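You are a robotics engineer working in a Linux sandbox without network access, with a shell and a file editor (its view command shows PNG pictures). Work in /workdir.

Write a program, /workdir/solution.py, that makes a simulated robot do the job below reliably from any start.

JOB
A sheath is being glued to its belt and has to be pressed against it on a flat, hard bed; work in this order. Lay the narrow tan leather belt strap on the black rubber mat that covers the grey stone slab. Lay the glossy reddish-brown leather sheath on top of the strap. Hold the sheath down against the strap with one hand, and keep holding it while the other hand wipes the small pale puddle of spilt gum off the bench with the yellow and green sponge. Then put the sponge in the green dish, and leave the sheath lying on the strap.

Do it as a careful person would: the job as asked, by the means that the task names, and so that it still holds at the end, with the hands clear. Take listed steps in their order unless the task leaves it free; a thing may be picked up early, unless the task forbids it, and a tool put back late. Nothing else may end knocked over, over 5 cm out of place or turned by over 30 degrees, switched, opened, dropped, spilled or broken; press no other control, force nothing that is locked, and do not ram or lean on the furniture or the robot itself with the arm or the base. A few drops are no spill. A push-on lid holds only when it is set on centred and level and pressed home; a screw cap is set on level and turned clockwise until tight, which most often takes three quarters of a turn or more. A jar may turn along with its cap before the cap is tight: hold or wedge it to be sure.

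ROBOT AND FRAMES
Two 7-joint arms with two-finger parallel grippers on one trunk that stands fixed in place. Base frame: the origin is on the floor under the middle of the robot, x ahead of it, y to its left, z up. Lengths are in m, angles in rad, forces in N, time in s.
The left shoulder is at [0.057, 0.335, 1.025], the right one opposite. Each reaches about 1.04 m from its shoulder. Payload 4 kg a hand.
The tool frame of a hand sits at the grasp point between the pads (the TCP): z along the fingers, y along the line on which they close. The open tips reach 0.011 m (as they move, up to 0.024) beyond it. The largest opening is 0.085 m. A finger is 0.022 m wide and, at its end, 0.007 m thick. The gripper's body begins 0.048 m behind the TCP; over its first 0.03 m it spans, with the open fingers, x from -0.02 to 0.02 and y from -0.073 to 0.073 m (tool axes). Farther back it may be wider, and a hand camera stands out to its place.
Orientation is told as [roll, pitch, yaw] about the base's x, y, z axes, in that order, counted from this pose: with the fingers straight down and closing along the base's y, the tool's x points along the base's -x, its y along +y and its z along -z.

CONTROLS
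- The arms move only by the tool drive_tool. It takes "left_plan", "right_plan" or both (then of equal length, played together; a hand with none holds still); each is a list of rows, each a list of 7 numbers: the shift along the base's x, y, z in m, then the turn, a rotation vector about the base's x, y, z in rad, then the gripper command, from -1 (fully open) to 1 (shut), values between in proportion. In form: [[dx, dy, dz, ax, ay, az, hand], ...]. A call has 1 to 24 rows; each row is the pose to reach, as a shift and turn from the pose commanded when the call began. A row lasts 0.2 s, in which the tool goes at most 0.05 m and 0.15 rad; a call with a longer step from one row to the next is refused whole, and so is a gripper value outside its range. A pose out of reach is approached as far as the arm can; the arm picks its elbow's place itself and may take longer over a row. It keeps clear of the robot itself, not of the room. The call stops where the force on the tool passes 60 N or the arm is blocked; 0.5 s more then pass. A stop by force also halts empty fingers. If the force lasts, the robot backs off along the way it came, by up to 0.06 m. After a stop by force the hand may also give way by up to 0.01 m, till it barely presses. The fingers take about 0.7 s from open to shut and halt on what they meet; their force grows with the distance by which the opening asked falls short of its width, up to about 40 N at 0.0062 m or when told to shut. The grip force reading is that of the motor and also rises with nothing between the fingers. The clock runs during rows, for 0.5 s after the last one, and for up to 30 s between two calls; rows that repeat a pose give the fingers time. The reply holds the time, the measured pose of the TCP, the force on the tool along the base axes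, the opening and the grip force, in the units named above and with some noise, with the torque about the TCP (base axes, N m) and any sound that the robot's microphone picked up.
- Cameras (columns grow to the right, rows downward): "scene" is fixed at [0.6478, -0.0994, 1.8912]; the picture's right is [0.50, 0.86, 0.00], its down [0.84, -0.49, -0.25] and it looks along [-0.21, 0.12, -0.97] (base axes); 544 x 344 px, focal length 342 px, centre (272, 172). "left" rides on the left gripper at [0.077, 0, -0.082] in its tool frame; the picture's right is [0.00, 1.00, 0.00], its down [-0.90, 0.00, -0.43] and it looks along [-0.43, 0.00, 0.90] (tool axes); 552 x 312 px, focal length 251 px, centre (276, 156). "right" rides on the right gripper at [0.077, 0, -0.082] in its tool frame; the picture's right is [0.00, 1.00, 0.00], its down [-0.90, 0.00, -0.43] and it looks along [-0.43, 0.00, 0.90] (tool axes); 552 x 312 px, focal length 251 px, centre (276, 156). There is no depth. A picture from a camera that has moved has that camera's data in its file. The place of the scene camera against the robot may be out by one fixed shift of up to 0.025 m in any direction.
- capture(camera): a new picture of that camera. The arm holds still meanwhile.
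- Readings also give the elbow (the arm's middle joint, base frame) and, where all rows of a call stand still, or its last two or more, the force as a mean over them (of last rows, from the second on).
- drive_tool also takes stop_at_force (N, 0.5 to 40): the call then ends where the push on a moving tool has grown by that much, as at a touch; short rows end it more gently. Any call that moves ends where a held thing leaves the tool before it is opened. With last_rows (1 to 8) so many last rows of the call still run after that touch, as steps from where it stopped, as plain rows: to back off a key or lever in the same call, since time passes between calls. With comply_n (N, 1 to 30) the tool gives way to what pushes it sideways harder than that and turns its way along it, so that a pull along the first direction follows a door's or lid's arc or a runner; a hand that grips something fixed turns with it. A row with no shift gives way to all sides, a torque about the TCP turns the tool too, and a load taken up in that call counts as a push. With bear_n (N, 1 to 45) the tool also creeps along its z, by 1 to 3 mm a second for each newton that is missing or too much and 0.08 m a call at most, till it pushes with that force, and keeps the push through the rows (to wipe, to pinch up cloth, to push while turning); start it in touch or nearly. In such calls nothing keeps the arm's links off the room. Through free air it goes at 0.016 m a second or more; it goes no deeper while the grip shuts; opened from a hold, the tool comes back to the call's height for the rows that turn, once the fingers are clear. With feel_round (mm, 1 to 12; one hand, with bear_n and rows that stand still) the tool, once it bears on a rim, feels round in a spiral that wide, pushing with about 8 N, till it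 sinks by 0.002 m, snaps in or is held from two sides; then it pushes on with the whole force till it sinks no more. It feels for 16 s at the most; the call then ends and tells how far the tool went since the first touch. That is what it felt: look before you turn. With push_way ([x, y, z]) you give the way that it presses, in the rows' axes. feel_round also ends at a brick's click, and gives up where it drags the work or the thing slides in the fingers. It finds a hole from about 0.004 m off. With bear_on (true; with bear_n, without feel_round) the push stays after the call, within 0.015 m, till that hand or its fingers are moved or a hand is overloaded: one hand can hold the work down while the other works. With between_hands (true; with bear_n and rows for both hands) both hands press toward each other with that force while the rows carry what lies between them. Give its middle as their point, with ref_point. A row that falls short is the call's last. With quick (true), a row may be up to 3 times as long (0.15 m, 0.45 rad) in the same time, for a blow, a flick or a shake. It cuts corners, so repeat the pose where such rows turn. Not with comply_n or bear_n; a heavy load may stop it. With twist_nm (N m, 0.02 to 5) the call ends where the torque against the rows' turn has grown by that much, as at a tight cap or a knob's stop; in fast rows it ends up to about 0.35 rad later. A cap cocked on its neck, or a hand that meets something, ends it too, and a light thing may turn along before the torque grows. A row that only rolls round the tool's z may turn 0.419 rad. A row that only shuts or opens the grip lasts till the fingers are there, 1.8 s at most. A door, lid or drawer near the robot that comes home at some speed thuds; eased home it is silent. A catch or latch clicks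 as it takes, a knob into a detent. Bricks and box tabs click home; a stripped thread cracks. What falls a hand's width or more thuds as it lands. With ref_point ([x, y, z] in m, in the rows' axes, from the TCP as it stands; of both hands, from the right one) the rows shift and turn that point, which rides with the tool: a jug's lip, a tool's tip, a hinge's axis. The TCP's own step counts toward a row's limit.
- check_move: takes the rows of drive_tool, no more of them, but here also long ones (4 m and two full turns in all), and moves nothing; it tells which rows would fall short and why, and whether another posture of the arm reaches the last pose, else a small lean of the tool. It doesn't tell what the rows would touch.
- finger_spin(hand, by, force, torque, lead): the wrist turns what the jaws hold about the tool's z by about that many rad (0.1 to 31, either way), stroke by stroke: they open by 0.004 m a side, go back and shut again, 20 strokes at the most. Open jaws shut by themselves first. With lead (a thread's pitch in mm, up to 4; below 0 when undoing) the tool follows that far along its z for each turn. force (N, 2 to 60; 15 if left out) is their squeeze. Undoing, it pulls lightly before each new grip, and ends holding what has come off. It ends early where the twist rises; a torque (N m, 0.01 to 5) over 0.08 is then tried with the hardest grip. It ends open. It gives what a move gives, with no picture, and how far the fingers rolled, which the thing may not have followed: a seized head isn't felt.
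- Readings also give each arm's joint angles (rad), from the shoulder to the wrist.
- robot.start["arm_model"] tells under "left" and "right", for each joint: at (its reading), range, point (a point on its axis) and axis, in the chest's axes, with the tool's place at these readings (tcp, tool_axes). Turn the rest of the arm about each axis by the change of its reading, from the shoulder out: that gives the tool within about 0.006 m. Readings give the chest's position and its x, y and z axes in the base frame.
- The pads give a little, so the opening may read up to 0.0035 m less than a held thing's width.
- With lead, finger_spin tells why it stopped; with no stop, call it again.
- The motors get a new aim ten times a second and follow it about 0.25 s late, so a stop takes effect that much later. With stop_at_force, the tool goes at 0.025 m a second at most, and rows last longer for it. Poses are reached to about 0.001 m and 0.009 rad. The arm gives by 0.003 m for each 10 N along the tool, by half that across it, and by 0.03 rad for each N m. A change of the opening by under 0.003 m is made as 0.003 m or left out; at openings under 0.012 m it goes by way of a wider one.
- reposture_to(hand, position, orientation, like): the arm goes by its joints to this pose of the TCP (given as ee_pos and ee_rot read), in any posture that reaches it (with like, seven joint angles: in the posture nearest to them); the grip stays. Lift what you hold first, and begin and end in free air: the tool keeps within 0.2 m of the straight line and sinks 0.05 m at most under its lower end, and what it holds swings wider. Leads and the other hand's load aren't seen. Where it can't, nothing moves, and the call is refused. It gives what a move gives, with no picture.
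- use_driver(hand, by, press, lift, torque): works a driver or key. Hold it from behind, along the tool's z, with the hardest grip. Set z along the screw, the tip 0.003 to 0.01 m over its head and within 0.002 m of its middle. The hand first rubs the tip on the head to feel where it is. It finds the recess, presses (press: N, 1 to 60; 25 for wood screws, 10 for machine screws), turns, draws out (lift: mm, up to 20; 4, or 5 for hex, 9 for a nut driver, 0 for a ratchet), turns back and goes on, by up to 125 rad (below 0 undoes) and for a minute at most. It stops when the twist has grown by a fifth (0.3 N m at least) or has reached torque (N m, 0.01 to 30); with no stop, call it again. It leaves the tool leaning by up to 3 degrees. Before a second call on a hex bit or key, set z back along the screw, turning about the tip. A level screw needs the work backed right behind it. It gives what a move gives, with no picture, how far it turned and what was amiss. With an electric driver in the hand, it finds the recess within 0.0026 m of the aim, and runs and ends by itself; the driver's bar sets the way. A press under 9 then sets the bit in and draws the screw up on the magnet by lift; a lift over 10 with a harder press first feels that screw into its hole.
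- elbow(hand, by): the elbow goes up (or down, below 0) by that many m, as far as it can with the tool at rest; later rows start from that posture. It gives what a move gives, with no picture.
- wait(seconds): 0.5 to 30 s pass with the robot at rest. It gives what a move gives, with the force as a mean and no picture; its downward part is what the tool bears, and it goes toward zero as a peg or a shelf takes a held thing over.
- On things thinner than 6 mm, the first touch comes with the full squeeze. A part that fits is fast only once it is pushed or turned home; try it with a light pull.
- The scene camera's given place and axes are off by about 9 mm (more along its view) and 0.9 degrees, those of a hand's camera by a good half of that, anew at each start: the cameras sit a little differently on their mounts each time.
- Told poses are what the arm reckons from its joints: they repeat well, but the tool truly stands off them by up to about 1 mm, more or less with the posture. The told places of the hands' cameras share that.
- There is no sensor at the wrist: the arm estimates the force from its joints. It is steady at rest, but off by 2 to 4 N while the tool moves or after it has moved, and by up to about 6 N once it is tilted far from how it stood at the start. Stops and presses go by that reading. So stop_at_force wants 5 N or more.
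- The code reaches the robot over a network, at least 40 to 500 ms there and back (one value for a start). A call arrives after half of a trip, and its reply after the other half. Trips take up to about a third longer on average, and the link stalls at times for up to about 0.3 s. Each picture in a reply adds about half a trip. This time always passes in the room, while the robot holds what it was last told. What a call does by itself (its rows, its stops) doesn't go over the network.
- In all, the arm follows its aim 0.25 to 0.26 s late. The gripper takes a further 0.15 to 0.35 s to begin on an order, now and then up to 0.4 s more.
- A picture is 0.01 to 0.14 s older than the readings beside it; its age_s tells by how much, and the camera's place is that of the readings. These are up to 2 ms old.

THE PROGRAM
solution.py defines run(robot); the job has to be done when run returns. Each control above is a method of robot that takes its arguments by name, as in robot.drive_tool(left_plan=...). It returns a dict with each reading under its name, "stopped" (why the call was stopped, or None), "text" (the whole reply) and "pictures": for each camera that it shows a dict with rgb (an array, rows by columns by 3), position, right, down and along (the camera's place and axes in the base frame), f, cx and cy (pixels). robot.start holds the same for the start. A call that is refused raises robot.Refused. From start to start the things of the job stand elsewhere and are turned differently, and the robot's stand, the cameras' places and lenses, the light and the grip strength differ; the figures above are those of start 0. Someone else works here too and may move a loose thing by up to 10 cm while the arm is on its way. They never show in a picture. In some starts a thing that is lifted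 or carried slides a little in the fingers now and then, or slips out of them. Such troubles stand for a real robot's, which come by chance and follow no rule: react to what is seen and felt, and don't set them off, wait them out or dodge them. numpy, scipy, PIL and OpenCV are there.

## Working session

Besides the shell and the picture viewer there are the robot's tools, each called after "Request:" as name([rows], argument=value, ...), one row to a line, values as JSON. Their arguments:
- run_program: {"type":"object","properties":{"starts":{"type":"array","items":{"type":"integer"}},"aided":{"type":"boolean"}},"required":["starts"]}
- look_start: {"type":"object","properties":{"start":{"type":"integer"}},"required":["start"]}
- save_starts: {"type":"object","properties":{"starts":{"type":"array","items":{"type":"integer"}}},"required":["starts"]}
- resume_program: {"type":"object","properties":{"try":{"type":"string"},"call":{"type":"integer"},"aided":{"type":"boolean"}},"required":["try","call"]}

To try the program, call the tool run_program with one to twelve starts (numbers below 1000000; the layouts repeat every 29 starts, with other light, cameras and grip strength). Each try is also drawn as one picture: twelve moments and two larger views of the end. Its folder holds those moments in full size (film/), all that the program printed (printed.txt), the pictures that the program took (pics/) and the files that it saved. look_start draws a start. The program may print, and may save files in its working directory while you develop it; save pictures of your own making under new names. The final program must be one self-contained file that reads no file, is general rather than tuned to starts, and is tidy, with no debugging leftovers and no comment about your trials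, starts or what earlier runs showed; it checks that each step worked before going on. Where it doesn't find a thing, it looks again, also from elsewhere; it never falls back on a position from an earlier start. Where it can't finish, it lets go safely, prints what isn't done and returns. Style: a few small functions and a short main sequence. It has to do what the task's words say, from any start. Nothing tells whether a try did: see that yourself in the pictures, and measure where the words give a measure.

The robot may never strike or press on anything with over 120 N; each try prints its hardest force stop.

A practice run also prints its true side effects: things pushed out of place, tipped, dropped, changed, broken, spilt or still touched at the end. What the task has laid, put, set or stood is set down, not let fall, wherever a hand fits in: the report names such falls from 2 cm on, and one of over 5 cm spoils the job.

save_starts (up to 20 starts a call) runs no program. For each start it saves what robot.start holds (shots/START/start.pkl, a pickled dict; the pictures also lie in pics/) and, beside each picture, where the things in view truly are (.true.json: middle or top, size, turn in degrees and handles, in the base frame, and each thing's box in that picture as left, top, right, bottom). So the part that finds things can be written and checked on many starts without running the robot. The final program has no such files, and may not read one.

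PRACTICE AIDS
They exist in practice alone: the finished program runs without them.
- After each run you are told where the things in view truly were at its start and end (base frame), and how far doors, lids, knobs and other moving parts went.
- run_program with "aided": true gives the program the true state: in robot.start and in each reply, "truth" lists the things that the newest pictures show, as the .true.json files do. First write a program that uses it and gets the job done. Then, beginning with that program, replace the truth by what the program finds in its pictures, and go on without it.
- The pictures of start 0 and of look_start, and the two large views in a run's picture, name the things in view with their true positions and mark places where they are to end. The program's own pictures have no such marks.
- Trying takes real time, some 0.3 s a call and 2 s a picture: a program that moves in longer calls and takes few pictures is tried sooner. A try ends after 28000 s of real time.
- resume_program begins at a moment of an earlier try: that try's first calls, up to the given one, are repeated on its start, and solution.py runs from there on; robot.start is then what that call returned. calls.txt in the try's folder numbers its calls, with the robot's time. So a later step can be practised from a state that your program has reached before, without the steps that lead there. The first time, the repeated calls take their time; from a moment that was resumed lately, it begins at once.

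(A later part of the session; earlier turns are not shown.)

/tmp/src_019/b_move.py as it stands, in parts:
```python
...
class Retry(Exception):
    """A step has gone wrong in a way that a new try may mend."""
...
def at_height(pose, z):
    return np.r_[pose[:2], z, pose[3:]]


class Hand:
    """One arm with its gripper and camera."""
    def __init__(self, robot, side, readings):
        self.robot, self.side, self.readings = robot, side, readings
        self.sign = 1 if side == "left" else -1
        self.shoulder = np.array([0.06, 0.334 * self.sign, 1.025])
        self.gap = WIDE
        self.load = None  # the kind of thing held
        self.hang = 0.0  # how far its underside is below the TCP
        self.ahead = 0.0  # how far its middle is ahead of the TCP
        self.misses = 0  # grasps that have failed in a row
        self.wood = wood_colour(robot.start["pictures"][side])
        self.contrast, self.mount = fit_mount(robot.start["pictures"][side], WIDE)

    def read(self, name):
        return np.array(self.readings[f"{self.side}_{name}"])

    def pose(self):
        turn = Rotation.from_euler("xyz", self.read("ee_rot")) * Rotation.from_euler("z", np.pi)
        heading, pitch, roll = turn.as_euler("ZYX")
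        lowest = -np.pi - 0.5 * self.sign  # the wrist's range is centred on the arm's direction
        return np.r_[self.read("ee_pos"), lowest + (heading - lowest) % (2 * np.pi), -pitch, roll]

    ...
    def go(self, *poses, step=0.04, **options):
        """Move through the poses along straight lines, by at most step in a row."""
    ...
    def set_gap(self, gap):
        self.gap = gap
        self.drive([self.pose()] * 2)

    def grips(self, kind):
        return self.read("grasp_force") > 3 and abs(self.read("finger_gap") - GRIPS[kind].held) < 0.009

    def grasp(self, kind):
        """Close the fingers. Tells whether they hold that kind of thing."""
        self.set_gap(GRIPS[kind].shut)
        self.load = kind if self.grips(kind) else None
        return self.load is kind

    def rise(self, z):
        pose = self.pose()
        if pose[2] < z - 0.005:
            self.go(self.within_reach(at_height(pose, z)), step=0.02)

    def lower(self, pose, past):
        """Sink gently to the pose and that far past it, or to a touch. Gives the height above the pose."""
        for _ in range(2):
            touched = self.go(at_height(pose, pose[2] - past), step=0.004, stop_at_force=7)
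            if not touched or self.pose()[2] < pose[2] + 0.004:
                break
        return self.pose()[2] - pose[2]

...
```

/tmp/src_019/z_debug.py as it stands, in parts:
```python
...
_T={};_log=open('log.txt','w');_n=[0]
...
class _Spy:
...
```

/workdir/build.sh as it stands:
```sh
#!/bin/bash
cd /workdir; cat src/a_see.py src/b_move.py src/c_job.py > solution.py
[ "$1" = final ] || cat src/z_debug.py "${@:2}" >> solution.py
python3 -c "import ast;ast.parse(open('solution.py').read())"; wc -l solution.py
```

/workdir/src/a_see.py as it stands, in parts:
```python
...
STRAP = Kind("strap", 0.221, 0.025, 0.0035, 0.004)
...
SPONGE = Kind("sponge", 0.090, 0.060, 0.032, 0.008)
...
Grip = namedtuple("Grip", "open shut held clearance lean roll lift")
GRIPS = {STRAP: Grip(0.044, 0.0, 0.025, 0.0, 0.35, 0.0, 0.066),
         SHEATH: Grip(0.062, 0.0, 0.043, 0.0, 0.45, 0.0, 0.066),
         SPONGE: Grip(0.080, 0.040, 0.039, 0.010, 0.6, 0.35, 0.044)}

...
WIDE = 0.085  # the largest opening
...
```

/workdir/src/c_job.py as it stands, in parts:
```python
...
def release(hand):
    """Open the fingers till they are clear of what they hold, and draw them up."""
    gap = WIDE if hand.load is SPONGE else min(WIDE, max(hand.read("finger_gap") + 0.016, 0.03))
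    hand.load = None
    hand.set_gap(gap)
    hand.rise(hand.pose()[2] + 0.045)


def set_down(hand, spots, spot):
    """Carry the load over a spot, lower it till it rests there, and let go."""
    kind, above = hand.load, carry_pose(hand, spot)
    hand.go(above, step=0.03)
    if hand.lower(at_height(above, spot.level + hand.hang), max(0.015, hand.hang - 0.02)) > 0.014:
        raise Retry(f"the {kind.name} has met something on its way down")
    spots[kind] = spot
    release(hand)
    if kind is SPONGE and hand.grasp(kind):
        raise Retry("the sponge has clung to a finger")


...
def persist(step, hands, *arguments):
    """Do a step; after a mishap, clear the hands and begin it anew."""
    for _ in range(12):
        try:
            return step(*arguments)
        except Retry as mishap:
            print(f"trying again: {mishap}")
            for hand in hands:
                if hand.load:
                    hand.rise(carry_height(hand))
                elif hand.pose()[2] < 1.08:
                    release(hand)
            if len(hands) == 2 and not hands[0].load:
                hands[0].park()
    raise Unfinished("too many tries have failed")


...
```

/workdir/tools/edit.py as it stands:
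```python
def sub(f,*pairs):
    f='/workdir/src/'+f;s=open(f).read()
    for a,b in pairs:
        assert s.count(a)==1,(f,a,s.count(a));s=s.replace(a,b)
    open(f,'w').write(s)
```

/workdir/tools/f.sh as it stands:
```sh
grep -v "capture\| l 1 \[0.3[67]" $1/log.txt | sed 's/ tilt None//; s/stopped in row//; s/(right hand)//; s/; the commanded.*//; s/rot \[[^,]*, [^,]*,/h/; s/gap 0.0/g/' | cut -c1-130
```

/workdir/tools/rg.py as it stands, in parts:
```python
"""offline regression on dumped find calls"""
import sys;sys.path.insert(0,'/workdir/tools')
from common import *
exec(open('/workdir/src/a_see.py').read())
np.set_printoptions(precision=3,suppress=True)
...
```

```bash
cd /workdir; bash tools/f.sh runs/020_start26 | sed -n '/^19[5-9] /,$p' | cut -c1-120 | head -50; grep -n "clung\|cling" -r runs/*/printed.txt | head; grep -rn "sponge" runs/00*/printed.txt runs/01[0-4]*/printed.txt | grep -v FIND | head
```

```text
195 t360 l 5 [0.4657, -0.028, 1.1006] h 3.08] F [0.6, -0.8, 1.2] g851 0.2 hold16 
   FIND sponge hand [ 0.512 -0.035] -3 0.910 q1.00/1.00 q0.53/1.00 col 0.72 ERR 2.0 -2.4 -0.4 true [0.51, -0.032, 0.926]
197 t363 l 5 [0.5126, -0.0346, 0.9906] h 3.08] F [0.3, -1.1, 0.8] g806 0.2 hold16 
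   FIND sponge hand [ 0.514 -0.034] -3 0.910 q0.97/1.00 q0.09/0.88 col 0.66 ERR 4.0 -1.4 -0.9 true [0.51, -0.032, 0.926]
199 t364 l 1 [0.5122, -0.0338, 0.9892] h 3.08] F [-0.3, -1.1, 1.7] g806 0.0 hold16 
200 t368 l 12 [0.5113, -0.0328, 0.942] h 3.08] F [0.1, -1.4, 1.6] g806 0.1 hold16 
   FIND sponge hand [ 0.516 -0.033] -3 0.910 q0.64/1.00 q0.05/0.42 col 0.58 ERR 6.0 -0.5 -0.4 true [0.51, -0.032, 0.926]
202 t370 l 2 [0.5119, -0.0332, 0.9452] h 3.08] F [-0.7, -0.9, 5.4] g437 7.9 hold16 
203 t372 l 3 [0.5114, -0.033, 0.9835] h 3.08] F [0.2, 0.2, 0.6] g483 4.4 hold16 
204 t373 l 2 [0.5115, -0.0328, 0.9826] h 3.08] F [0.1, -0.6, 1.6] g638 0.0 hold16 
205 t374 l 3 [0.5116, -0.0329, 1.0285] h 3.08] F [0.6, 0.6, 0.0] g638 0.0 hold15 
206 t376 l 4 [0.4615, -0.0309, 1.099] h 3.09] F [-0.8, 0.7, -0.4] g851 0.1 hold15 
   FIND sponge hand [ 0.514 -0.036] -6 0.910 q1.00/1.00 q0.51/1.00 col 0.72 ERR 2.8 -0.4 -0.4 true [0.511, -0.035, 0.926
208 t379 l 5 [0.5134, -0.0373, 0.9911] h 3.04] F [-1.2, -2.1, -0.8] g802 0.0 hold16 
   FIND sponge hand [ 0.515 -0.036] -6 0.910 q0.97/1.00 q0.09/0.88 col 0.67 ERR 3.8 -0.4 -0.4 true [0.511, -0.035, 0.926
210 t380 l 1 [0.5145, -0.0355, 0.9897] h 3.04] F [-0.5, -1.7, 0.3] g802 0.0 hold15 
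211 t384 l 12 [0.5134, -0.0355, 0.942] h 3.05] F [0.4, -0.8, 1.9] g802 0.0 hold16 
   FIND sponge hand [ 0.517 -0.035] -5 0.910 q0.61/1.00 q0.04/0.42 col 0.56 ERR 5.8 0.6 0.1 true [0.511, -0.035, 0.926]
213 t386 l 2 [0.5134, -0.0355, 0.9455] h 3.05] F [0.8, 0.0, 5.6] g437 7.1 hold15 
214 t388 l 3 [0.513, -0.0348, 0.9827] h 3.05] F [-0.5, -1.4, -1.1] g429 6.0 hold16 
216 t390 l 1 [0.5111, -0.0329, 0.9861] h 3.13] F [-0.5, -2.8, -0.7] g429 5.8 hold16 
217 t393 l 15 [0.511, -0.0321, 0.9475] h 3.13] F [-0.8, -1.1, 3.3] g433 6.8 hold15  13 (left hand): touch
218 t395 l 5 [0.5113, -0.0327, 0.943] h 3.14] F [-1.0, -0.6, 6.0] g437 7.7 hold16  5 (left hand): touch
219 t400 l 22 [0.5253, -0.0272, 0.9436] h 3.14] F [5.5, -1.6, 6.2] g437 7.9 hold15 
220 t405 l 22 [0.5364, -0.023, 0.9435] h 3.14] F [1.2, -0.5, 5.0] g437 7.3 hold15 
221 t406 l 2 [0.514, -0.0309, 0.9435] h 3.14] F [2.1, -0.6, 6.2] g437 7.7 hold16 
222 t408 l 3 [0.5108, -0.0318, 0.9831] h 3.14] F [-1.1, -2.3, -0.4] g429 5.6 hold15 
223 t409 l 4 [0.5116, 0.0782, 0.9854] h 3.14] F [-1.1, -0.8, -1.2] g429 5.5 hold15 
   GUMLEFT None min -0.17
225 t411 l 6 [0.5376, 0.2286, 0.9862] h 3.14] F [1.2, -1.0, 1.2] g429 6.0 hold16 
   FIND dish hand [0.54  0.325] 0 0.910 q0.99/0.56 ERR 4.0 -4.0 0.0 true [0.536, 0.329, 0.922] tilt 0
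227 t413 l 4 [0.5372, 0.3248, 0.9864] h -3.14] F [0.0, -2.7, 0.6] g429 5.7 hold15 
228 t416 l 14 [0.5371, 0.3258, 0.9508] h -3.14] F [-0.1, -0.3, 2.5] g433 6.7 hold15  12 (left hand): touch
229 t418 l 5 [0.5375, 0.3255, 0.9484] h -3.14] F [1.4, -2.3, 4.7] g437 7.0 hold15  4 (left hand): touch
230 t420 l 2 [0.5377, 0.3256, 0.9482] h -3.14] F [0.6, -2.3, 1.6] g851 0.0 hold15 
231 t422 l 3 [0.5367, 0.3247, 0.9915] h -3.14] F [0.9, -1.4, 0.6] g851 0.1 hold15 
232 t423 l 2 [0.5371, 0.325, 0.9914] h -3.14] F [0.8, -1.3, 1.0] g403 0.1 hold15 
233 t424 l 1 [0.5371, 0.3244, 1.0117] h -3.14] F [1.0, -1.3, -0.3] g403 0.1 hold15 
234 t426 l 4 [0.4866, 0.3293, 1.0997] h 3.14] F [0.7, 0.5, -0.3] g851 0.0 hold15 
   FIND dish hand [0.537 0.329] 0 0.910 q0.98/0.74 ERR 1.0 0.0 0.0 true [0.536, 0.329, 0.922] tilt 0
   FIND sponge hand [0.538 0.328] -1 0.910 q0.90/1.00 col 0.73 ERR 1.9 2.0 -1.0 true [0.536, 0.326, 0.936]
236 t428 r 4 [0.6126, -0.3024, 1.0439] h 3.14] F [0.7, -0.5, -2.7] g 17.1  
237 t430 r 4 [0.562, -0.3034, 1.1407] h 3.12] F [-2.6, 1.7, -0.7] g847 0.0  
   FIND sheath hand [ 0.61  -0.305] -1 0.951 q0.81/0.91 q0.99/0.91 ERR -4.0 -2.0 0.0 true [0.614, -0.303, 0.964] tilt 0
239 t434 l 6 [0.3692, 0.4805, 1.1599] h -3.14] F [1.2, -0.8, 1.5] g851 0.0  
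240 t435 r 6 [0.3694, -0.2504, 1.1598] h -3.14] F [-0.2, -0.1, -1.5] g851 0.1  
runs/003_start0/printed.txt:28:    right {'name': 'sponge', 'centre': [0.651, 0.005, 0.926], 'corners': [[0.659, -0.049, 0.913], [0.703, -0.008, 0.913], [0.643, 0.058, 0.927], [0.599, 0.018, 0.913]], 'top_z': 0.942}
runs/003_start0/printed.txt:31:    scene {'name': 'sponge', 'centre': [0.651, 0.005, 0.926], 'corners': [[0.659, -0.049, 0.913], [0.703, -0.008, 0.913], [0.643, 0.058, 0.927], [0.599, 0.018, 0.913]], 'top_z': 0.942}
runs/003_start0/printed.txt:35:    right {'name': 'sponge', 'centre': [0.651, 0.005, 0.926], 'corners': [[0.659, -0.049, 0.913], [0.703, -0.008, 0.913], [0.643, 0.058, 0.927], [0.599, 0.018, 0.913]], 'top_z': 0.942}
runs/003_start0/printed.txt:64:    right {'name': 'sponge', 'centre': [0.651, 0.005, 0.926], 'corners': [[0.659, -0.049, 0.913], [0.703, -0.008, 0.913], [0.643, 0.058, 0.927], [0.599, 0.018, 0.913]], 'top_z': 0.942}
runs/003_start0/printed.txt:68:    right {'name': 'sponge', 'centre': [0.651, 0.005, 0.926], 'corners': [[0.659, -0.049, 0.913], [0.703, -0.008, 0.913], [0.643, 0.058, 0.927], [0.599, 0.018, 0.913]], 'top_z': 0.942}
runs/003_start0/printed.txt:71:    scene {'name': 'sponge', 'centre': [0.651, 0.005, 0.926], 'corners': [[0.659, -0.049, 0.913], [0.703, -0.008, 0.913], [0.643, 0.058, 0.927], [0.599, 0.018, 0.913]], 'top_z': 0.942}
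runs/003_start0/printed.txt:74:    left {'name': 'sponge', 'centre': [0.651, 0.005, 0.926], 'corners': [[0.659, -0.049, 0.913], [0.703, -0.008, 0.913], [0.643, 0.058, 0.927], [0.599, 0.018, 0.913]], 'top_z': 0.942}
runs/003_start0/printed.txt:78:    right {'name': 'sponge', 'centre': [0.651, 0.005, 0.926], 'corners': [[0.659, -0.049, 0.913], [0.703, -0.008, 0.913], [0.643, 0.058, 0.927], [0.599, 0.018, 0.913]], 'top_z': 0.942}
runs/003_start0/printed.txt:86:    right {'name': 'sponge', 'centre': [0.651, 0.005, 0.926], 'corners': [[0.659, -0.049, 0.913], [0.703, -0.008, 0.913], [0.643, 0.058, 0.927], [0.599, 0.018, 0.913]], 'top_z': 0.942}
runs/003_start0/printed.txt:90:    right {'name': 'sponge', 'centre': [0.651, 0.005, 0.926], 'corners': [[0.659, -0.049, 0.913], [0.703, -0.008, 0.913], [0.643, 0.058, 0.927], [0.599, 0.018, 0.913]], 'top_z': 0.942}
```

```bash
cd /workdir; cat > src/x_cling.py <<'EOF'
def _mk(robot,side):
    h=Hand.__new__(Hand);h.robot,h.side,h.readings=robot,side,dict(robot.start)
    h.sign=1 if side=='left' else -1;h.shoulder=np.array([0.06,0.334*h.sign,1.025]);h.gap=WIDE;h.load=None;h.hang=h.ahead=0;h.misses=0
    h.contrast,h.mount=0,np.zeros(3);return h
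def _exp(robot):
    h=_mk(robot,'left')
    def tr(m):
        robot.capture(camera='left');print(m,_T['sponge']['centre'],h.pose(),h.read('finger_gap'),h.read('grasp_force'))
    tr('start');p=h.pose()
    for g in (WIDE,0.067,0.064,0.072,0.067):
        h.set_gap(g);tr('open %.3f'%g);h.rise(p[2]+0.045);tr('risen');h.set_gap(WIDE);tr('wide');h.set_gap(0.04);tr('shut')
        if not h.grips(SPONGE): h.set_gap(WIDE);h.go(at_height(p,.95),step=.01);h.set_gap(.04);h.rise(.985)
        h.lower(at_height(p,.95),.01);tr('down')
    h.set_gap(WIDE);h.rise(1.02);tr('end')
def run(robot): _exp(_Spy(robot))
EOF
./build.sh dev src/x_cling.py
```

```text
796 solution.py
```

Request:
resume_program(try="021_start111", call=171, aided=true)

```text
start 111: the program ran to its end; ended at 418 s after 71 calls; force stops 0; side effects: russet sheath is still touched; picture: runs/022_start111/film.png
truly, at the start (base frame, m): leather strap middle [0.609, 0.11, 0.912], turned 180.0 degrees; pounding mat middle [0.672, -0.235, 0.948], turned -179.0 degrees; russet sheath middle [0.632, 0.181, 0.919], turned 179.0 degrees; sponge middle [0.744, 0.052, 0.926]; green dish middle [0.552, 0.46, 0.922], turned 66.0 degrees; pack of chalk middle [0.715, -0.139, 0.963], turned 175.0 degrees; granite slab middle [0.675, -0.23, 0.927], turned 180.0 degrees; pack of tracing film middle [0.735, -0.132, 0.955], turned -178.0 degrees; press ram middle [0.64, -0.535, 1.123], slid to 0.0 (shut 0.0, open 0.023)
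truly, at the end (base frame, m): pounding mat middle [0.673, -0.235, 0.948], turned -179.0 degrees; russet sheath middle [0.67, -0.252, 0.964], turned 179.0 degrees; sponge middle [0.556, 0.458, 0.936]; green dish middle [0.552, 0.46, 0.922], turned 66.0 degrees; granite slab middle [0.675, -0.23, 0.927], turned 180.0 degrees; pack of chalk middle [0.716, -0.139, 0.963], turned 175.0 degrees; pack of tracing film middle [0.736, -0.132, 0.955], turned -178.0 degrees; glue bottle middle [0.761, 0.434, 0.929], turned -171.0 degrees; spare oil bottle middle [0.902, -0.21, 0.983], turned -165.0 degrees; orange cap middle [0.902, -0.21, 1.047], turned -165.0 degrees; yellow note middle [0.726, 0.651, 0.911], its own corners [[0.748, 0.706, 0.91], [0.667, 0.663, 0.911], [0.703, 0.596, 0.91], [0.784, 0.639, 0.91]], 100% lying open; bag of wooden beads middle [0.945, -0.371, 0.938]; press ram middle [0.64, -0.535, 1.123], slid to 0.0 (shut 0.0, open 0.023); bag of red beads middle [0.844, 0.018, 0.926]; bag of wool pads middle [0.929, -0.05, 0.926]; water bowl middle [0.882, 0.4, 0.94], turned 180.0 degrees
truly, parts that move: press ram slides from 0 (shut) to 23 (open) mm: 0 at the start, 0 to 0 on the way, 0 at the end; press lever turns from 0 (shut) to 26 (open) degrees: -0 at the start, -0 to -0 on the way, -0 at the end; lace box lid turns from 0 (shut) to 140 (open) degrees: -0 at the start, -0 to -0 on the way, -0 at the end
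start [0.554, 0.457, 0.932] [ 0.554  0.457  0.952 -0.004  0.255  0.   ] 0.0511 3.4
open 0.085 [0.554, 0.458, 0.936] [ 0.553  0.457  0.952 -0.004  0.253  0.   ] 0.0846 0.0
risen [0.554, 0.458, 0.936] [ 0.554  0.457  0.998 -0.004  0.253  0.   ] 0.0846 0.3
wide [0.554, 0.458, 0.936] [ 0.554  0.457  0.998 -0.004  0.253  0.   ] 0.0846 0.1
shut [0.554, 0.458, 0.936] [ 0.554  0.457  0.997 -0.004  0.253  0.   ] 0.0406 0.0
down [0.555, 0.458, 0.932] [ 0.555  0.458  0.949 -0.004  0.257  0.002] 0.041 7.8
open 0.067 [0.555, 0.458, 0.936] [ 0.554  0.457  0.947 -0.004  0.257  0.   ] 0.0667 0.1
risen [0.556, 0.458, 0.969] [ 0.554  0.457  0.998 -0.004  0.257  0.   ] 0.0667 0.1
wide [0.554, 0.467, 0.975] [ 0.554  0.457  0.998 -0.006  0.251  0.005] 0.0846 0.1
shut [0.557, 0.455, 0.962] [ 0.554  0.457  0.998 -0.006  0.253  0.003] 0.041 3.9
down [0.558, 0.457, 0.931] [ 0.555  0.458  0.958 -0.002  0.26  -0.005] 0.0413 5.4
open 0.064 [0.555, 0.458, 0.936] [ 0.555  0.458  0.958 -0.004  0.263 -0.004] 0.064 0.0
risen [0.555, 0.458, 0.971] [ 0.554  0.458  0.993 -0.004  0.251 -0.003] 0.064 0.1
wide [0.555, 0.458, 0.936] [ 0.554  0.457  0.994 -0.004  0.253 -0.003] 0.085 0.1
shut [0.555, 0.458, 0.936] [ 0.554  0.458  0.994 -0.004  0.253 -0.005] 0.0406 0.0
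down [0.557, 0.458, 0.933] [ 0.555  0.458  0.95  -0.006  0.257  0.002] 0.0394 8.7
open 0.072 [0.555, 0.458, 0.936] [ 0.554  0.457  0.948 -0.006  0.257  0.002] 0.0722 0.0
risen [0.555, 0.458, 0.936] [ 0.554  0.457  0.998 -0.006  0.257  0.002] 0.0722 0.1
wide [0.555, 0.458, 0.936] [ 0.554  0.457  0.998 -0.006  0.257  0.   ] 0.085 0.1
shut [0.555, 0.458, 0.936] [ 0.554  0.457  0.997 -0.004  0.259  0.   ] 0.041 0.2
down [0.558, 0.458, 0.933] [ 0.555  0.457  0.95  -0.004  0.26   0.003] 0.0417 7.5
open 0.067 [0.555, 0.458, 0.936] [ 0.554  0.457  0.95  -0.002  0.254 -0.004] 0.0675 0.0
risen [0.557, 0.458, 0.967] [ 0.555  0.456  0.998 -0.002  0.254 -0.004] 0.0675 0.0
wide [0.555, 0.467, 0.975] [ 0.554  0.457  0.997 -0.002  0.256 -0.005] 0.085 0.0
shut [0.56, 0.457, 0.96] [ 0.554  0.457  0.997 -0.002  0.258 -0.009] 0.041 2.7
down [0.558, 0.458, 0.933] [ 0.554  0.458  0.947 -0.007  0.262  0.01 ] 0.041 8.7
end [0.556, 0.458, 0.936] [ 0.554  0.458  1.019 -0.006  0.26   0.005] 0.085 0.1
```

```bash
cd /workdir; cat > /tmp/e.py <<'EOF'
import sys; sys.path.insert(0,'/workdir/tools')
from edit import sub
sub('a_see.py',('Grip(0.080, 0.040','Grip(0.085, 0.040'))
sub('b_move.py',('''        self.hang = 0.0 ''','''        self.last = STRAP  # the kind of thing that the fingers last closed on
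        self.hang = 0.0 '''),
('''        self.load = kind if self.grips(kind) else None
''','''        self.last, self.load = kind, kind if self.grips(kind) else None
'''))
sub('c_job.py',('''    """Open the fingers till they are clear of what they hold, and draw them up."""
    gap = WIDE if hand.load is SPONGE else min(WIDE, max(hand.read("finger_gap") + 0.016, 0.03))
    hand.load = None
    hand.set_gap(gap)
    hand.rise(hand.pose()[2] + 0.045)
''','''    """Open the fingers and draw them up. A sponge that clings to them is gripped again."""
    hand.load = None
    hand.set_gap(max(hand.gap, GRIPS[hand.last].open))
    hand.rise(hand.pose()[2] + 0.045)
    if hand.last is SPONGE:
        hand.grasp(SPONGE)
'''),
('''    if kind is SPONGE and hand.grasp(kind):
        raise Retry("the sponge has clung to a finger")
''','''    if hand.load:
        raise Retry(f"the {kind.name} has clung to a finger")
'''))
EOF
python3 /tmp/e.py; for s in 102 107; do echo == $s; bash tools/f.sh runs/021_start$s | sed 's/ F \[/ F[/' | cut -c1-110 | awk '/FIND sheath/{f=1} /FIND dish/{f=0} f'; done; echo == 105;  bash tools/f.sh runs/021_start105 | sed 's/ F \[/ F[/' | cut -c1-110 | sed -n '14,50p'
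```

```text
== 102
   FIND sheath scene [0.5   0.211] -28 0.910 q0.84/0.89 q0.68/0.19 
40 t89 r 13 [0.429, 0.1743, 1.0998] h 2.65] F[-0.6, 0.9, 0.9] g852 0.1  
   FIND sheath hand [0.503 0.198] -28 0.910 q0.80/0.91 q-100.00/0.00 
42 t95 r 11 [0.3696, -0.2505, 1.1607] h 3.14] F[-0.2, -0.4, 0.5] g852 0.1  
43 t98 l 12 [0.5083, 0.0434, 1.15] h 3.14] F[0.6, -0.2, -1.0] g852 0.0  
45 t102 l 8 [0.5032, 0.197, 0.9906] h 2.65] F[-1.1, -0.2, -0.7] g624 0.0  
   FIND sheath hand [0.477 0.127] -22 0.910 q0.93/0.61 q-100.00/0.00 
47 t106 l 2 [0.5027, 0.1973, 1.0098] h 2.65] F[0.0, -0.1, -0.3] g624 0.0  
48 t107 l 5 [0.4299, 0.1463, 1.1003] h 2.75] F[1.1, -0.7, -1.1] g852 0.1  
   FIND sheath hand [0.494 0.116] -22 0.910 q0.86/0.90 q0.00/-0.00 
50 t112 l 5 [0.4941, 0.1152, 0.9904] h 2.75] F[0.6, 0.8, 0.1] g624 0.0  
   FIND sheath hand [0.487 0.119] -22 0.910 q0.91/0.83 q-100.00/0.00 
52 t114 l 1 [0.4944, 0.1156, 0.9904] h 2.75] F[0.4, 0.1, -0.6] g624 0.0  
53 t119 l 19 [0.4942, 0.116, 0.9284] h 2.75] F[-1.8, 0.6, 1.1] g624 0.8   19 (left hand): touch
54 t120 l 1 [0.4942, 0.1162, 0.9318] h 2.75] F[-1.1, 0.2, -1.2] g624 0.0  
   FIND sheath hand [0.494 0.116] -23 0.910 q0.93/0.56 q-100.00/0.00 
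56 t124 l 2 [0.4941, 0.116, 0.9323] h 2.75] F[0.1, -0.2, -1.1] g437 33.4  
57 t126 l 4 [0.4939, 0.1156, 0.9965] h 2.75] F[1.0, -0.1, -1.5] g437 33.1  
58 t127 l 4 [0.5543, 0.0459, 0.9972] h -3.14] F[0.4, 0.1, -0.1] g437 32.5  
59 t132 l 21 [0.5542, 0.0458, 0.9323] h 3.14] F[-0.1, 0.4, 1.2] g437 33.8   20 (left hand): touch
60 t134 l 2 [0.5542, 0.0458, 0.9323] h 3.14] F[0.1, 0.4, 0.8] g595 0.2  
61 t135 l 3 [0.5537, 0.0462, 0.9775] h 3.14] F[1.3, -0.3, -1.2] g595 0.1  
62 t136 l 5 [0.5536, 0.0459, 1.0601] h 3.14] F[0.7, 0.9, -0.6] g595 0.1  
63 t141 l 13 [0.371, 0.4794, 1.1596] h 3.14] F[0.2, -1.7, 0.2] g595 0.0  
64 t145 r 13 [0.5543, 0.0451, 0.9907] h 3.14] F[-0.9, 1.5, 0.9] g624 0.1  
   FIND sheath hand [0.552 0.045] -0 0.910 q0.88/0.81 q-0.00/0.00 
66 t148 r 1 [0.5539, 0.0461, 0.9895] h 3.14] F[-0.4, 1.2, 1.8] g624 0.1  
67 t152 r 18 [0.5538, 0.0451, 0.9287] h 3.13] F[-2.4, 0.3, 2.3] g624 0.1   18 : touch
68 t153 r 1 [0.5535, 0.045, 0.9319] h 3.13] F[-0.3, 0.8, 1.1] g624 0.1  
   FIND sheath hand [0.554 0.045] -2 0.910 q0.91/0.57 q0.00/-0.00 
70 t157 r 2 [0.5536, 0.0448, 0.9324] h 3.13] F[0.0, 0.1, 1.3] g437 33.9  
71 t159 r 4 [0.5534, 0.0446, 0.9971] h 3.13] F[-1.6, 0.9, -0.5] g437 33.6  
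72 t163 r 22 [0.558, -0.1983, 0.9988] h -1.57] F[-0.7, 0.2, 1.2] g269 24.7   20 : the held thing left the tool
73 t165 r 2 [0.5579, -0.1979, 0.9991] h -1.57] F[0.0, 0.8, 1.6] g425 0.1  
74 t166 r 3 [0.5573, -0.1984, 1.0443] h -1.57] F[-1.2, 1.2, 1.1] g425 0.1  
76 t172 r 16 [0.5041, 0.0461, 1.0997] h 3.14] F[-0.2, -0.2, 1.9] g847 0.0  
   FIND sheath hand [ 0.559 -0.121] -86 0.951 q0.74/0.86 q0.81/0.85 
78 t177 r 13 [0.562, -0.1713, 1.1422] h -1.5] F[-0.7, -0.2, 0.4] g847 0.0  
   FIND sheath hand [ 0.563 -0.169] -85 0.910 q0.78/0.84 q0.79/0.82 
80 t181 r 6 [0.563, -0.1693, 0.9886] h -1.48] F[-0.8, 0.2, 1.1] g619 0.1  
   FIND sheath hand [ 0.561 -0.169] -86 0.951 q0.28/0.99 q0.84/0.85 
82 t184 r 2 [0.5601, -0.1689, 1.0312] h -1.51] F[-1.5, 0.8, 0.5] g619 0.0  
83 t188 r 22 [0.561, -0.1687, 0.9771] h -1.51] F[-1.0, 0.0, 2.8] g619 0.2   17 : touch
84 t190 r 15 [0.561, -0.1686, 0.9771] h -1.51] F[-0.2, 1.0, 2.8] g619 0.5   3 : touch
85 t190 r 1 [0.561, -0.1688, 0.9799] h -1.51] F[-1.8, -0.3, 1.7] g619 0.1  
   FIND sheath hand [ 0.561 -0.169] -86 0.951 q0.28/0.99 q0.85/0.78 
87 t194 r 2 [0.5607, -0.1688, 0.9807] h -1.51] F[0.1, -0.5, 0.6] g451 33.5  
88 t196 r 4 [0.5608, -0.1686, 1.0457] h -1.51] F[0.5, 0.1, -0.6] g451 33.8  
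89 t198 r 7 [0.5577, -0.3385, 1.0452] h -1.51] F[-0.1, 1.0, -0.2] g451 33.5  
90 t201 r 13 [0.6188, -0.3779, 1.046] h 3.14] F[-0.2, 0.3, 0.2] g449 33.5  
   FIND strap hand [ 0.618 -0.309] -0 0.951 q-0.00/0.00 q0.99/0.68 
92 t204 r 3 [0.6169, -0.3085, 1.0459] h 3.14] F[-0.6, 0.9, 1.2] g449 33.5  
93 t209 r 18 [0.619, -0.3073, 0.976] h 3.14] F[0.1, 0.0, 2.2] g449 33.0  
94 t210 r 2 [0.6183, -0.3076, 0.9748] h 3.14] F[0.1, 0.3, 1.4] g612 0.0  
95 t211 r 3 [0.6187, -0.3077, 1.0201] h 3.14] F[-2.3, 0.5, 1.0] g612 0.0  
96 t213 r 4 [0.5674, -0.3086, 1.1442] h -3.14] F[-0.1, 0.9, 1.4] g852 0.0  
   FIND sheath hand [ 0.667 -0.31 ] 0 0.951 q0.64/0.89 q0.97/0.93 
99 t217 r 2 [0.6174, -0.3101, 1.141] h -3.14] F[-0.3, 1.5, 1.7] g852 0.0  
   FIND sheath hand [ 0.667 -0.31 ] -0 0.951 q0.65/0.85 q0.97/0.92 
101 t221 r 5 [0.667, -0.3093, 1.0311] h 3.13] F[0.3, 2.5, 2.4] g624 0.1  
   FIND sheath hand [ 0.655 -0.311] -1 0.951 q0.36/0.65 q0.99/0.85 
103 t223 r 1 [0.6668, -0.3115, 1.0313] h 3.13] F[-0.5, 1.2, 0.2] g624 0.0  
104 t228 r 19 [0.6668, -0.3111, 0.9693] h 3.13] F[-2.0, 0.5, 3.0] g624 0.4   19 : touch
105 t229 r 1 [0.6667, -0.3111, 0.9728] h 3.13] F[-0.1, 1.1, 0.8] g624 0.0  
   FIND sheath hand [ 0.667 -0.309] 2 0.951 q0.60/0.09 q0.96/0.57 
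107 t233 r 2 [0.6667, -0.3113, 0.973] h 3.13] F[0.3, 0.8, 0.9] g432 33.5  
108 t234 r 2 [0.6665, -0.3112, 0.9982] h 3.13] F[-1.0, 1.1, -0.3] g432 33.5  
109 t236 r 5 [0.5579, -0.3383, 0.997] h 3.13] F[0.0, 2.3, 1.1] g432 33.9  
110 t237 r 3 [0.619, -0.3782, 0.9987] h 3.14] F[-1.1, 1.5, -0.2] g432 33.7  
   FIND strap hand [ 0.618 -0.31 ] 0 0.951 q0.00/-0.00 q0.98/0.61 
112 t240 r 3 [0.6176, -0.308, 0.9986] h -3.14] F[-0.8, 0.3, -0.7] g432 33.4  
113 t242 r 10 [0.6181, -0.3075, 0.9734] h -3.14] F[-1.2, 0.5, 2.2] g432 33.1   9 : touch
114 t244 r 2 [0.6181, -0.3075, 0.9734] h -3.14] F[-0.9, 0.5, 1.9] g593 0.1  
115 t245 r 3 [0.6175, -0.3075, 1.0183] h -3.14] F[-0.1, 1.3, 0.4] g593 0.0  
116 t246 r 4 [0.5672, -0.308, 1.1446] h -3.14] F[-1.5, 0.8, 1.4] g852 0.1  
   FIND sheath hand [ 0.614 -0.31 ] -0 0.951 q0.78/0.88 q0.97/0.91 
118 t250 r 4 [0.6148, -0.308, 1.0353] h 3.14] F[-0.9, 1.2, 0.9] g 20.4  
119 t251 r 2 [0.6148, -0.308, 1.0355] h 3.14] F[-0.9, 1.1, 0.8] g 20.5  
120 t254 r 13 [0.6146, -0.3083, 0.9944] h 3.14] F[-0.4, 1.0, 2.5] g 21.7   13 : touch
121 t257 r 8 [0.6146, -0.3081, 0.9942] h 3.14] F[-2.9, 0.3, 15.0] g 24.1 hold15 
   FIND sheath hand [ 0.615 -0.31 ] 0 0.951 q0.80/0.87 q0.98/0.91 
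162 t327 l 4 [0.3691, 0.4798, 1.1612] h 3.14] F[1.0, -0.5, 0.2] g852 0.0  
163 t330 r 6 [0.3697, -0.2497, 1.1604] h -3.14] F[-0.7, -0.3, 1.0] g852 0.1  
== 107
   FIND sheath scene [0.613 0.188] 0 0.910 q0.82/0.93 q0.30/0.34 
42 t88 r 11 [0.5512, 0.1725, 1.0994] h 3.14] F[2.5, -0.3, -0.7] g851 0.1  
   FIND sheath hand [0.608 0.182] 0 0.910 q0.88/0.90 q0.00/-0.00 
44 t91 r 5 [0.6085, 0.1814, 0.9909] h 3.14] F[2.3, -1.3, -1.0] g623 0.1  
   FIND sheath hand [0.608 0.181] 0 0.910 q0.88/0.79 q-100.00/0.00 
46 t93 r 1 [0.6076, 0.1812, 0.99] h 3.14] F[1.3, -1.0, -0.8] g623 0.0  
47 t98 r 18 [0.6075, 0.1813, 0.9309] h -3.14] F[1.2, -0.5, 0.0] g623 0.0   18 : touch
48 t99 r 1 [0.6088, 0.181, 0.9346] h -3.14] F[0.2, 0.2, -2.5] g623 0.0  
   FIND sheath hand [0.607 0.18 ] -0 0.910 q0.86/0.60 q-100.00/0.00 
50 t102 r 2 [0.6086, 0.1812, 0.935] h -3.14] F[0.6, 0.3, 0.1] g428 24.2  
51 t104 r 4 [0.604, 0.1757, 1.0] h -3.14] F[1.8, 0.6, -2.7] g428 23.8  
52 t107 r 22 [0.6111, -0.0134, 1.0007] h -1.57] F[1.7, -0.3, -1.5] g249 1.6   15 : the held thing left the too
53 t108 r 2 [0.6108, -0.0134, 1.0006] h -1.57] F[1.2, 0.4, -0.9] g405 0.1  
54 t110 r 3 [0.6108, -0.0137, 1.0453] h -1.57] F[0.9, -0.6, -1.6] g405 0.0  
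56 t114 r 13 [0.5509, 0.1719, 1.1001] h -3.14] F[3.9, -0.1, -0.7] g851 0.0  
   FIND sheath hand [ 0.623 -0.027] 88 0.910 q0.96/0.91 q0.90/0.77 
58 t118 r 12 [0.6202, -0.0771, 1.1001] h -1.61] F[0.6, 0.5, -0.2] g851 0.1  
   FIND sheath hand [ 0.617 -0.027] 86 0.910 q0.99/0.78 q0.91/0.66 
60 t122 r 5 [0.6168, -0.0261, 0.9899] h -1.65] F[-1.1, -0.3, -1.6] g623 0.0  
   FIND sheath hand [ 0.618 -0.033] 86 0.910 q0.90/0.96 q0.79/0.71 
62 t124 r 1 [0.6189, -0.0267, 0.9897] h -1.64] F[-1.1, 0.1, -1.3] g623 0.0  
63 t129 r 18 [0.6195, -0.0268, 0.9284] h -1.64] F[1.3, -0.8, 0.1] g623 0.3   18 : touch
64 t130 r 1 [0.6187, -0.0271, 0.9315] h -1.64] F[1.4, 0.0, -1.5] g623 0.0  
   FIND sheath hand [ 0.618 -0.027] 84 0.910 q0.78/0.81 q0.67/0.44 
66 t133 r 2 [0.6184, -0.0267, 0.9323] h -1.64] F[1.6, 1.0, -1.7] g441 23.8  
67 t134 r 4 [0.6183, -0.0271, 0.9971] h -1.64] F[0.1, 0.3, -1.3] g441 24.0  
68 t138 r 13 [0.6098, -0.2794, 0.9972] h -1.57] F[0.1, 0.2, -2.0] g441 23.5  
69 t141 r 13 [0.6684, -0.3205, 0.997] h -3.14] F[0.0, -0.5, -1.8] g445 24.2  
   FIND strap hand [ 0.668 -0.25 ] -0 0.951 q-0.00/0.00 q0.97/0.60 
71 t144 r 3 [0.6681, -0.25, 0.9984] h -3.14] F[-0.2, -1.0, -1.9] g445 23.7  
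72 t146 r 10 [0.6682, -0.2499, 0.973] h -3.14] F[0.9, -0.7, 0.3] g445 24.5   10 : touch
73 t148 r 2 [0.6681, -0.2498, 0.9726] h -3.14] F[0.7, 0.0, -0.5] g608 0.0  
74 t149 r 3 [0.668, -0.25, 1.018] h -3.14] F[0.8, -0.2, -1.5] g608 0.1  
75 t150 r 4 [0.6172, -0.2497, 1.1438] h 3.14] F[2.1, 0.6, -0.8] g851 0.1  
   FIND sheath hand [ 0.71  -0.248] 0 0.951 q0.65/0.83 q0.98/0.92 
78 t154 r 2 [0.6608, -0.2478, 1.1412] h -3.14] F[0.5, -0.6, -0.5] g851 0.1  
   FIND sheath hand [ 0.709 -0.248] 0 0.951 q0.65/0.79 q0.98/0.91 
80 t157 r 5 [0.7094, -0.2489, 1.0311] h -3.14] F[1.0, -0.9, -0.7] g623 0.1  
   FIND sheath hand [ 0.702 -0.249] -0 0.951 q0.44/0.63 q0.98/0.86 
82 t160 r 1 [0.7081, -0.2488, 1.0308] h 3.13] F[1.0, 0.0, -0.6] g623 0.1  
83 t164 r 18 [0.7088, -0.2495, 0.9693] h 3.13] F[1.1, 1.0, 0.3] g623 0.1   18 : touch
84 t165 r 1 [0.7091, -0.2488, 0.973] h 3.13] F[1.6, 0.4, -1.8] g623 0.1  
   FIND sheath hand [ 0.709 -0.251] 1 0.951 q0.71/0.13 q0.99/0.65 
86 t168 r 2 [0.7091, -0.2488, 0.9735] h 3.13] F[2.0, 0.5, -1.9] g431 24.2  
87 t169 r 2 [0.7091, -0.2488, 0.9967] h 3.13] F[0.9, -0.4, -2.4] g431 23.4  
88 t170 r 5 [0.6101, -0.28, 0.9972] h 3.13] F[0.3, -0.2, -2.0] g431 23.6  
89 t172 r 3 [0.6675, -0.3199, 0.9978] h 3.14] F[-0.6, 0.2, -1.0] g431 23.8  
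   FIND strap hand [ 0.668 -0.251] 0 0.951 q-0.00/0.00 q0.99/0.60 
91 t174 r 3 [0.6687, -0.2504, 0.9986] h 3.14] F[0.3, -1.2, -2.1] g431 23.4  
92 t177 r 10 [0.6674, -0.2501, 0.9732] h 3.14] F[-0.2, -0.5, 1.1] g431 23.6   10 : touch
93 t178 r 2 [0.6684, -0.2497, 0.9732] h 3.14] F[-0.5, -0.7, 0.5] g597 0.1  
94 t179 r 3 [0.668, -0.2497, 1.0186] h 3.14] F[-0.2, -1.6, -0.3] g597 0.1  
95 t181 r 4 [0.6177, -0.2508, 1.1446] h 3.14] F[2.0, 1.6, -0.5] g851 0.0  
   FIND sheath hand [ 0.668 -0.249] 0 0.951 q0.81/0.86 q0.98/0.91 
97 t184 r 4 [0.6689, -0.2491, 1.0348] h -3.14] F[1.4, 0.2, -0.3] g025 1.7  
98 t185 r 2 [0.6683, -0.2493, 1.0347] h 3.14] F[1.0, 0.2, -1.2] g 19.2  
99 t188 r 13 [0.6677, -0.2496, 0.9944] h -3.14] F[0.4, 1.2, -0.3] g 14.3   13 : touch
100 t191 r 8 [0.6677, -0.2497, 0.9942] h 3.14] F[-2.5, 0.6, 14.8] g 14.1 hold15 
   FIND sheath hand [ 0.668 -0.248] 0 0.951 q0.81/0.86 q0.99/0.91 
141 t255 l 5 [0.3701, 0.4798, 1.1604] h -3.14] F[1.3, -1.5, -0.1] g851 0.0  
142 t257 r 7 [0.3699, -0.2498, 1.1599] h -3.14] F[0.8, -1.0, -0.8] g851 0.0  
== 105
14 t35 r 1 [0.5615, 0.1099, 0.9342] h 3.13] F[-1.0, -1.0, 0.0] g443 0.0  
   FIND strap hand [0.562 0.11 ] -0 0.910 q0.79/0.77 q0.00/-0.00 
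16 t38 r 2 [0.5615, 0.1098, 0.934] h 3.13] F[-0.6, -1.3, 0.2] g248 42.7  
17 t40 r 4 [0.5566, 0.105, 1.0001] h 3.13] F[-0.4, -0.5, -1.9] g248 42.7  
18 t44 r 22 [0.5535, -0.0759, 1.0004] h -1.57] F[1.3, -1.2, 0.4] g 31.8   17 : the held thing left the tool
19 t45 r 2 [0.5539, -0.076, 1.0008] h -1.57] F[2.0, -0.8, 0.4] g3 0.1  
20 t46 r 3 [0.5537, -0.076, 1.0451] h -1.57] F[-0.3, -0.4, 0.3] g3 0.0  
22 t51 r 16 [0.5125, 0.1098, 1.1007] h 3.14] F[-0.9, 0.7, -2.0] g853 0.1  
   FIND strap hand [ 0.556 -0.022] -89 0.951 q0.78/1.00 q0.80/1.00 
24 t56 r 13 [0.5563, -0.0716, 1.1402] h -1.55] F[-0.4, -1.6, -2.1] g853 0.0  
   FIND strap hand [ 0.555 -0.023] -90 0.910 q0.86/1.00 q0.67/1.00 
26 t61 r 6 [0.555, -0.0223, 0.9906] h -1.58] F[-0.5, -1.5, -0.8] g443 0.1  
   FIND strap hand [ 0.555 -0.035] -90 0.910 q0.86/1.00 q0.58/0.90 
28 t63 r 1 [0.5552, -0.0242, 0.9895] h -1.56] F[0.4, -0.5, 0.0] g443 0.0  
29 t67 r 17 [0.5552, -0.023, 0.9319] h -1.56] F[-0.2, -0.3, 2.8] g443 0.1   17 : touch
30 t68 r 1 [0.5542, -0.0224, 0.9341] h -1.56] F[0.7, -0.1, 0.9] g443 0.0  
   FIND strap hand [ 0.555 -0.023] -90 0.910 q0.96/0.78 q0.41/0.46 
32 t72 r 2 [0.5543, -0.0225, 0.9341] h -1.56] F[0.8, 0.1, 0.5] g248 42.7  
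33 t73 r 4 [0.5547, -0.0228, 0.9997] h -1.56] F[0.9, -1.2, -1.5] g248 42.0  
34 t76 r 13 [0.5541, -0.2798, 1.0003] h -1.56] F[-1.3, -0.9, -0.9] g248 42.5  
35 t80 r 13 [0.614, -0.2494, 1.0002] h -3.14] F[0.3, 0.0, -0.5] g248 42.6  
36 t82 r 11 [0.6142, -0.2505, 0.9748] h -3.14] F[0.0, -1.0, 0.2] g248 42.9   10 : touch
37 t84 r 2 [0.6142, -0.2505, 0.9748] h -3.14] F[0.0, -1.2, -0.5] g413 0.0  
38 t85 r 3 [0.6142, -0.251, 1.0202] h -3.14] F[-0.8, -1.0, -2.6] g413 0.0  
39 t87 r 4 [0.5636, -0.2493, 1.1397] h -3.13] F[-0.2, 0.3, -3.0] g853 0.0  
   FIND strap hand [ 0.613 -0.249] 0 0.951 q0.00/-0.00 q0.98/1.00 
   FIND sheath scene [0.549 0.163] -0 0.910 q0.85/0.88 q-0.00/0.00 
42 t96 r 11 [0.4985, 0.1625, 1.1016] h 3.13] F[-0.3, -1.2, -1.6] g853 0.0  
   FIND sheath hand [0.557 0.179] 0 0.910 q0.81/0.89 q0.00/-0.00 
44 t100 r 5 [0.5575, 0.1795, 0.9897] h -3.13] F[-0.3, 1.5, -2.0] g624 0.0  
   FIND sheath hand [0.557 0.179] 0 0.910 q0.83/0.83 q-100.00/0.00 
46 t102 r 1 [0.5574, 0.1791, 0.9895] h 3.14] F[-0.6, 0.0, -2.6] g624 0.1  
47 t106 r 18 [0.5567, 0.179, 0.9303] h 3.14] F[-1.5, -0.5, 0.2] g624 0.3   18 : touch
48 t107 r 1 [0.5568, 0.1785, 0.9338] h 3.14] F[-0.7, -0.5, -0.4] g624 0.0  
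   FIND sheath hand [0.557 0.271] -7 0.910 q0.98/0.46 q-100.00/0.00 
50 t110 r 2 [0.5569, 0.1786, 0.9339] h 3.14] F[0.0, -0.6, -0.4] g783 0.0  
51 t112 r 3 [0.557, 0.1782, 0.9787] h 3.14] F[0.0, 0.9, -1.3] g783 0.1  
```

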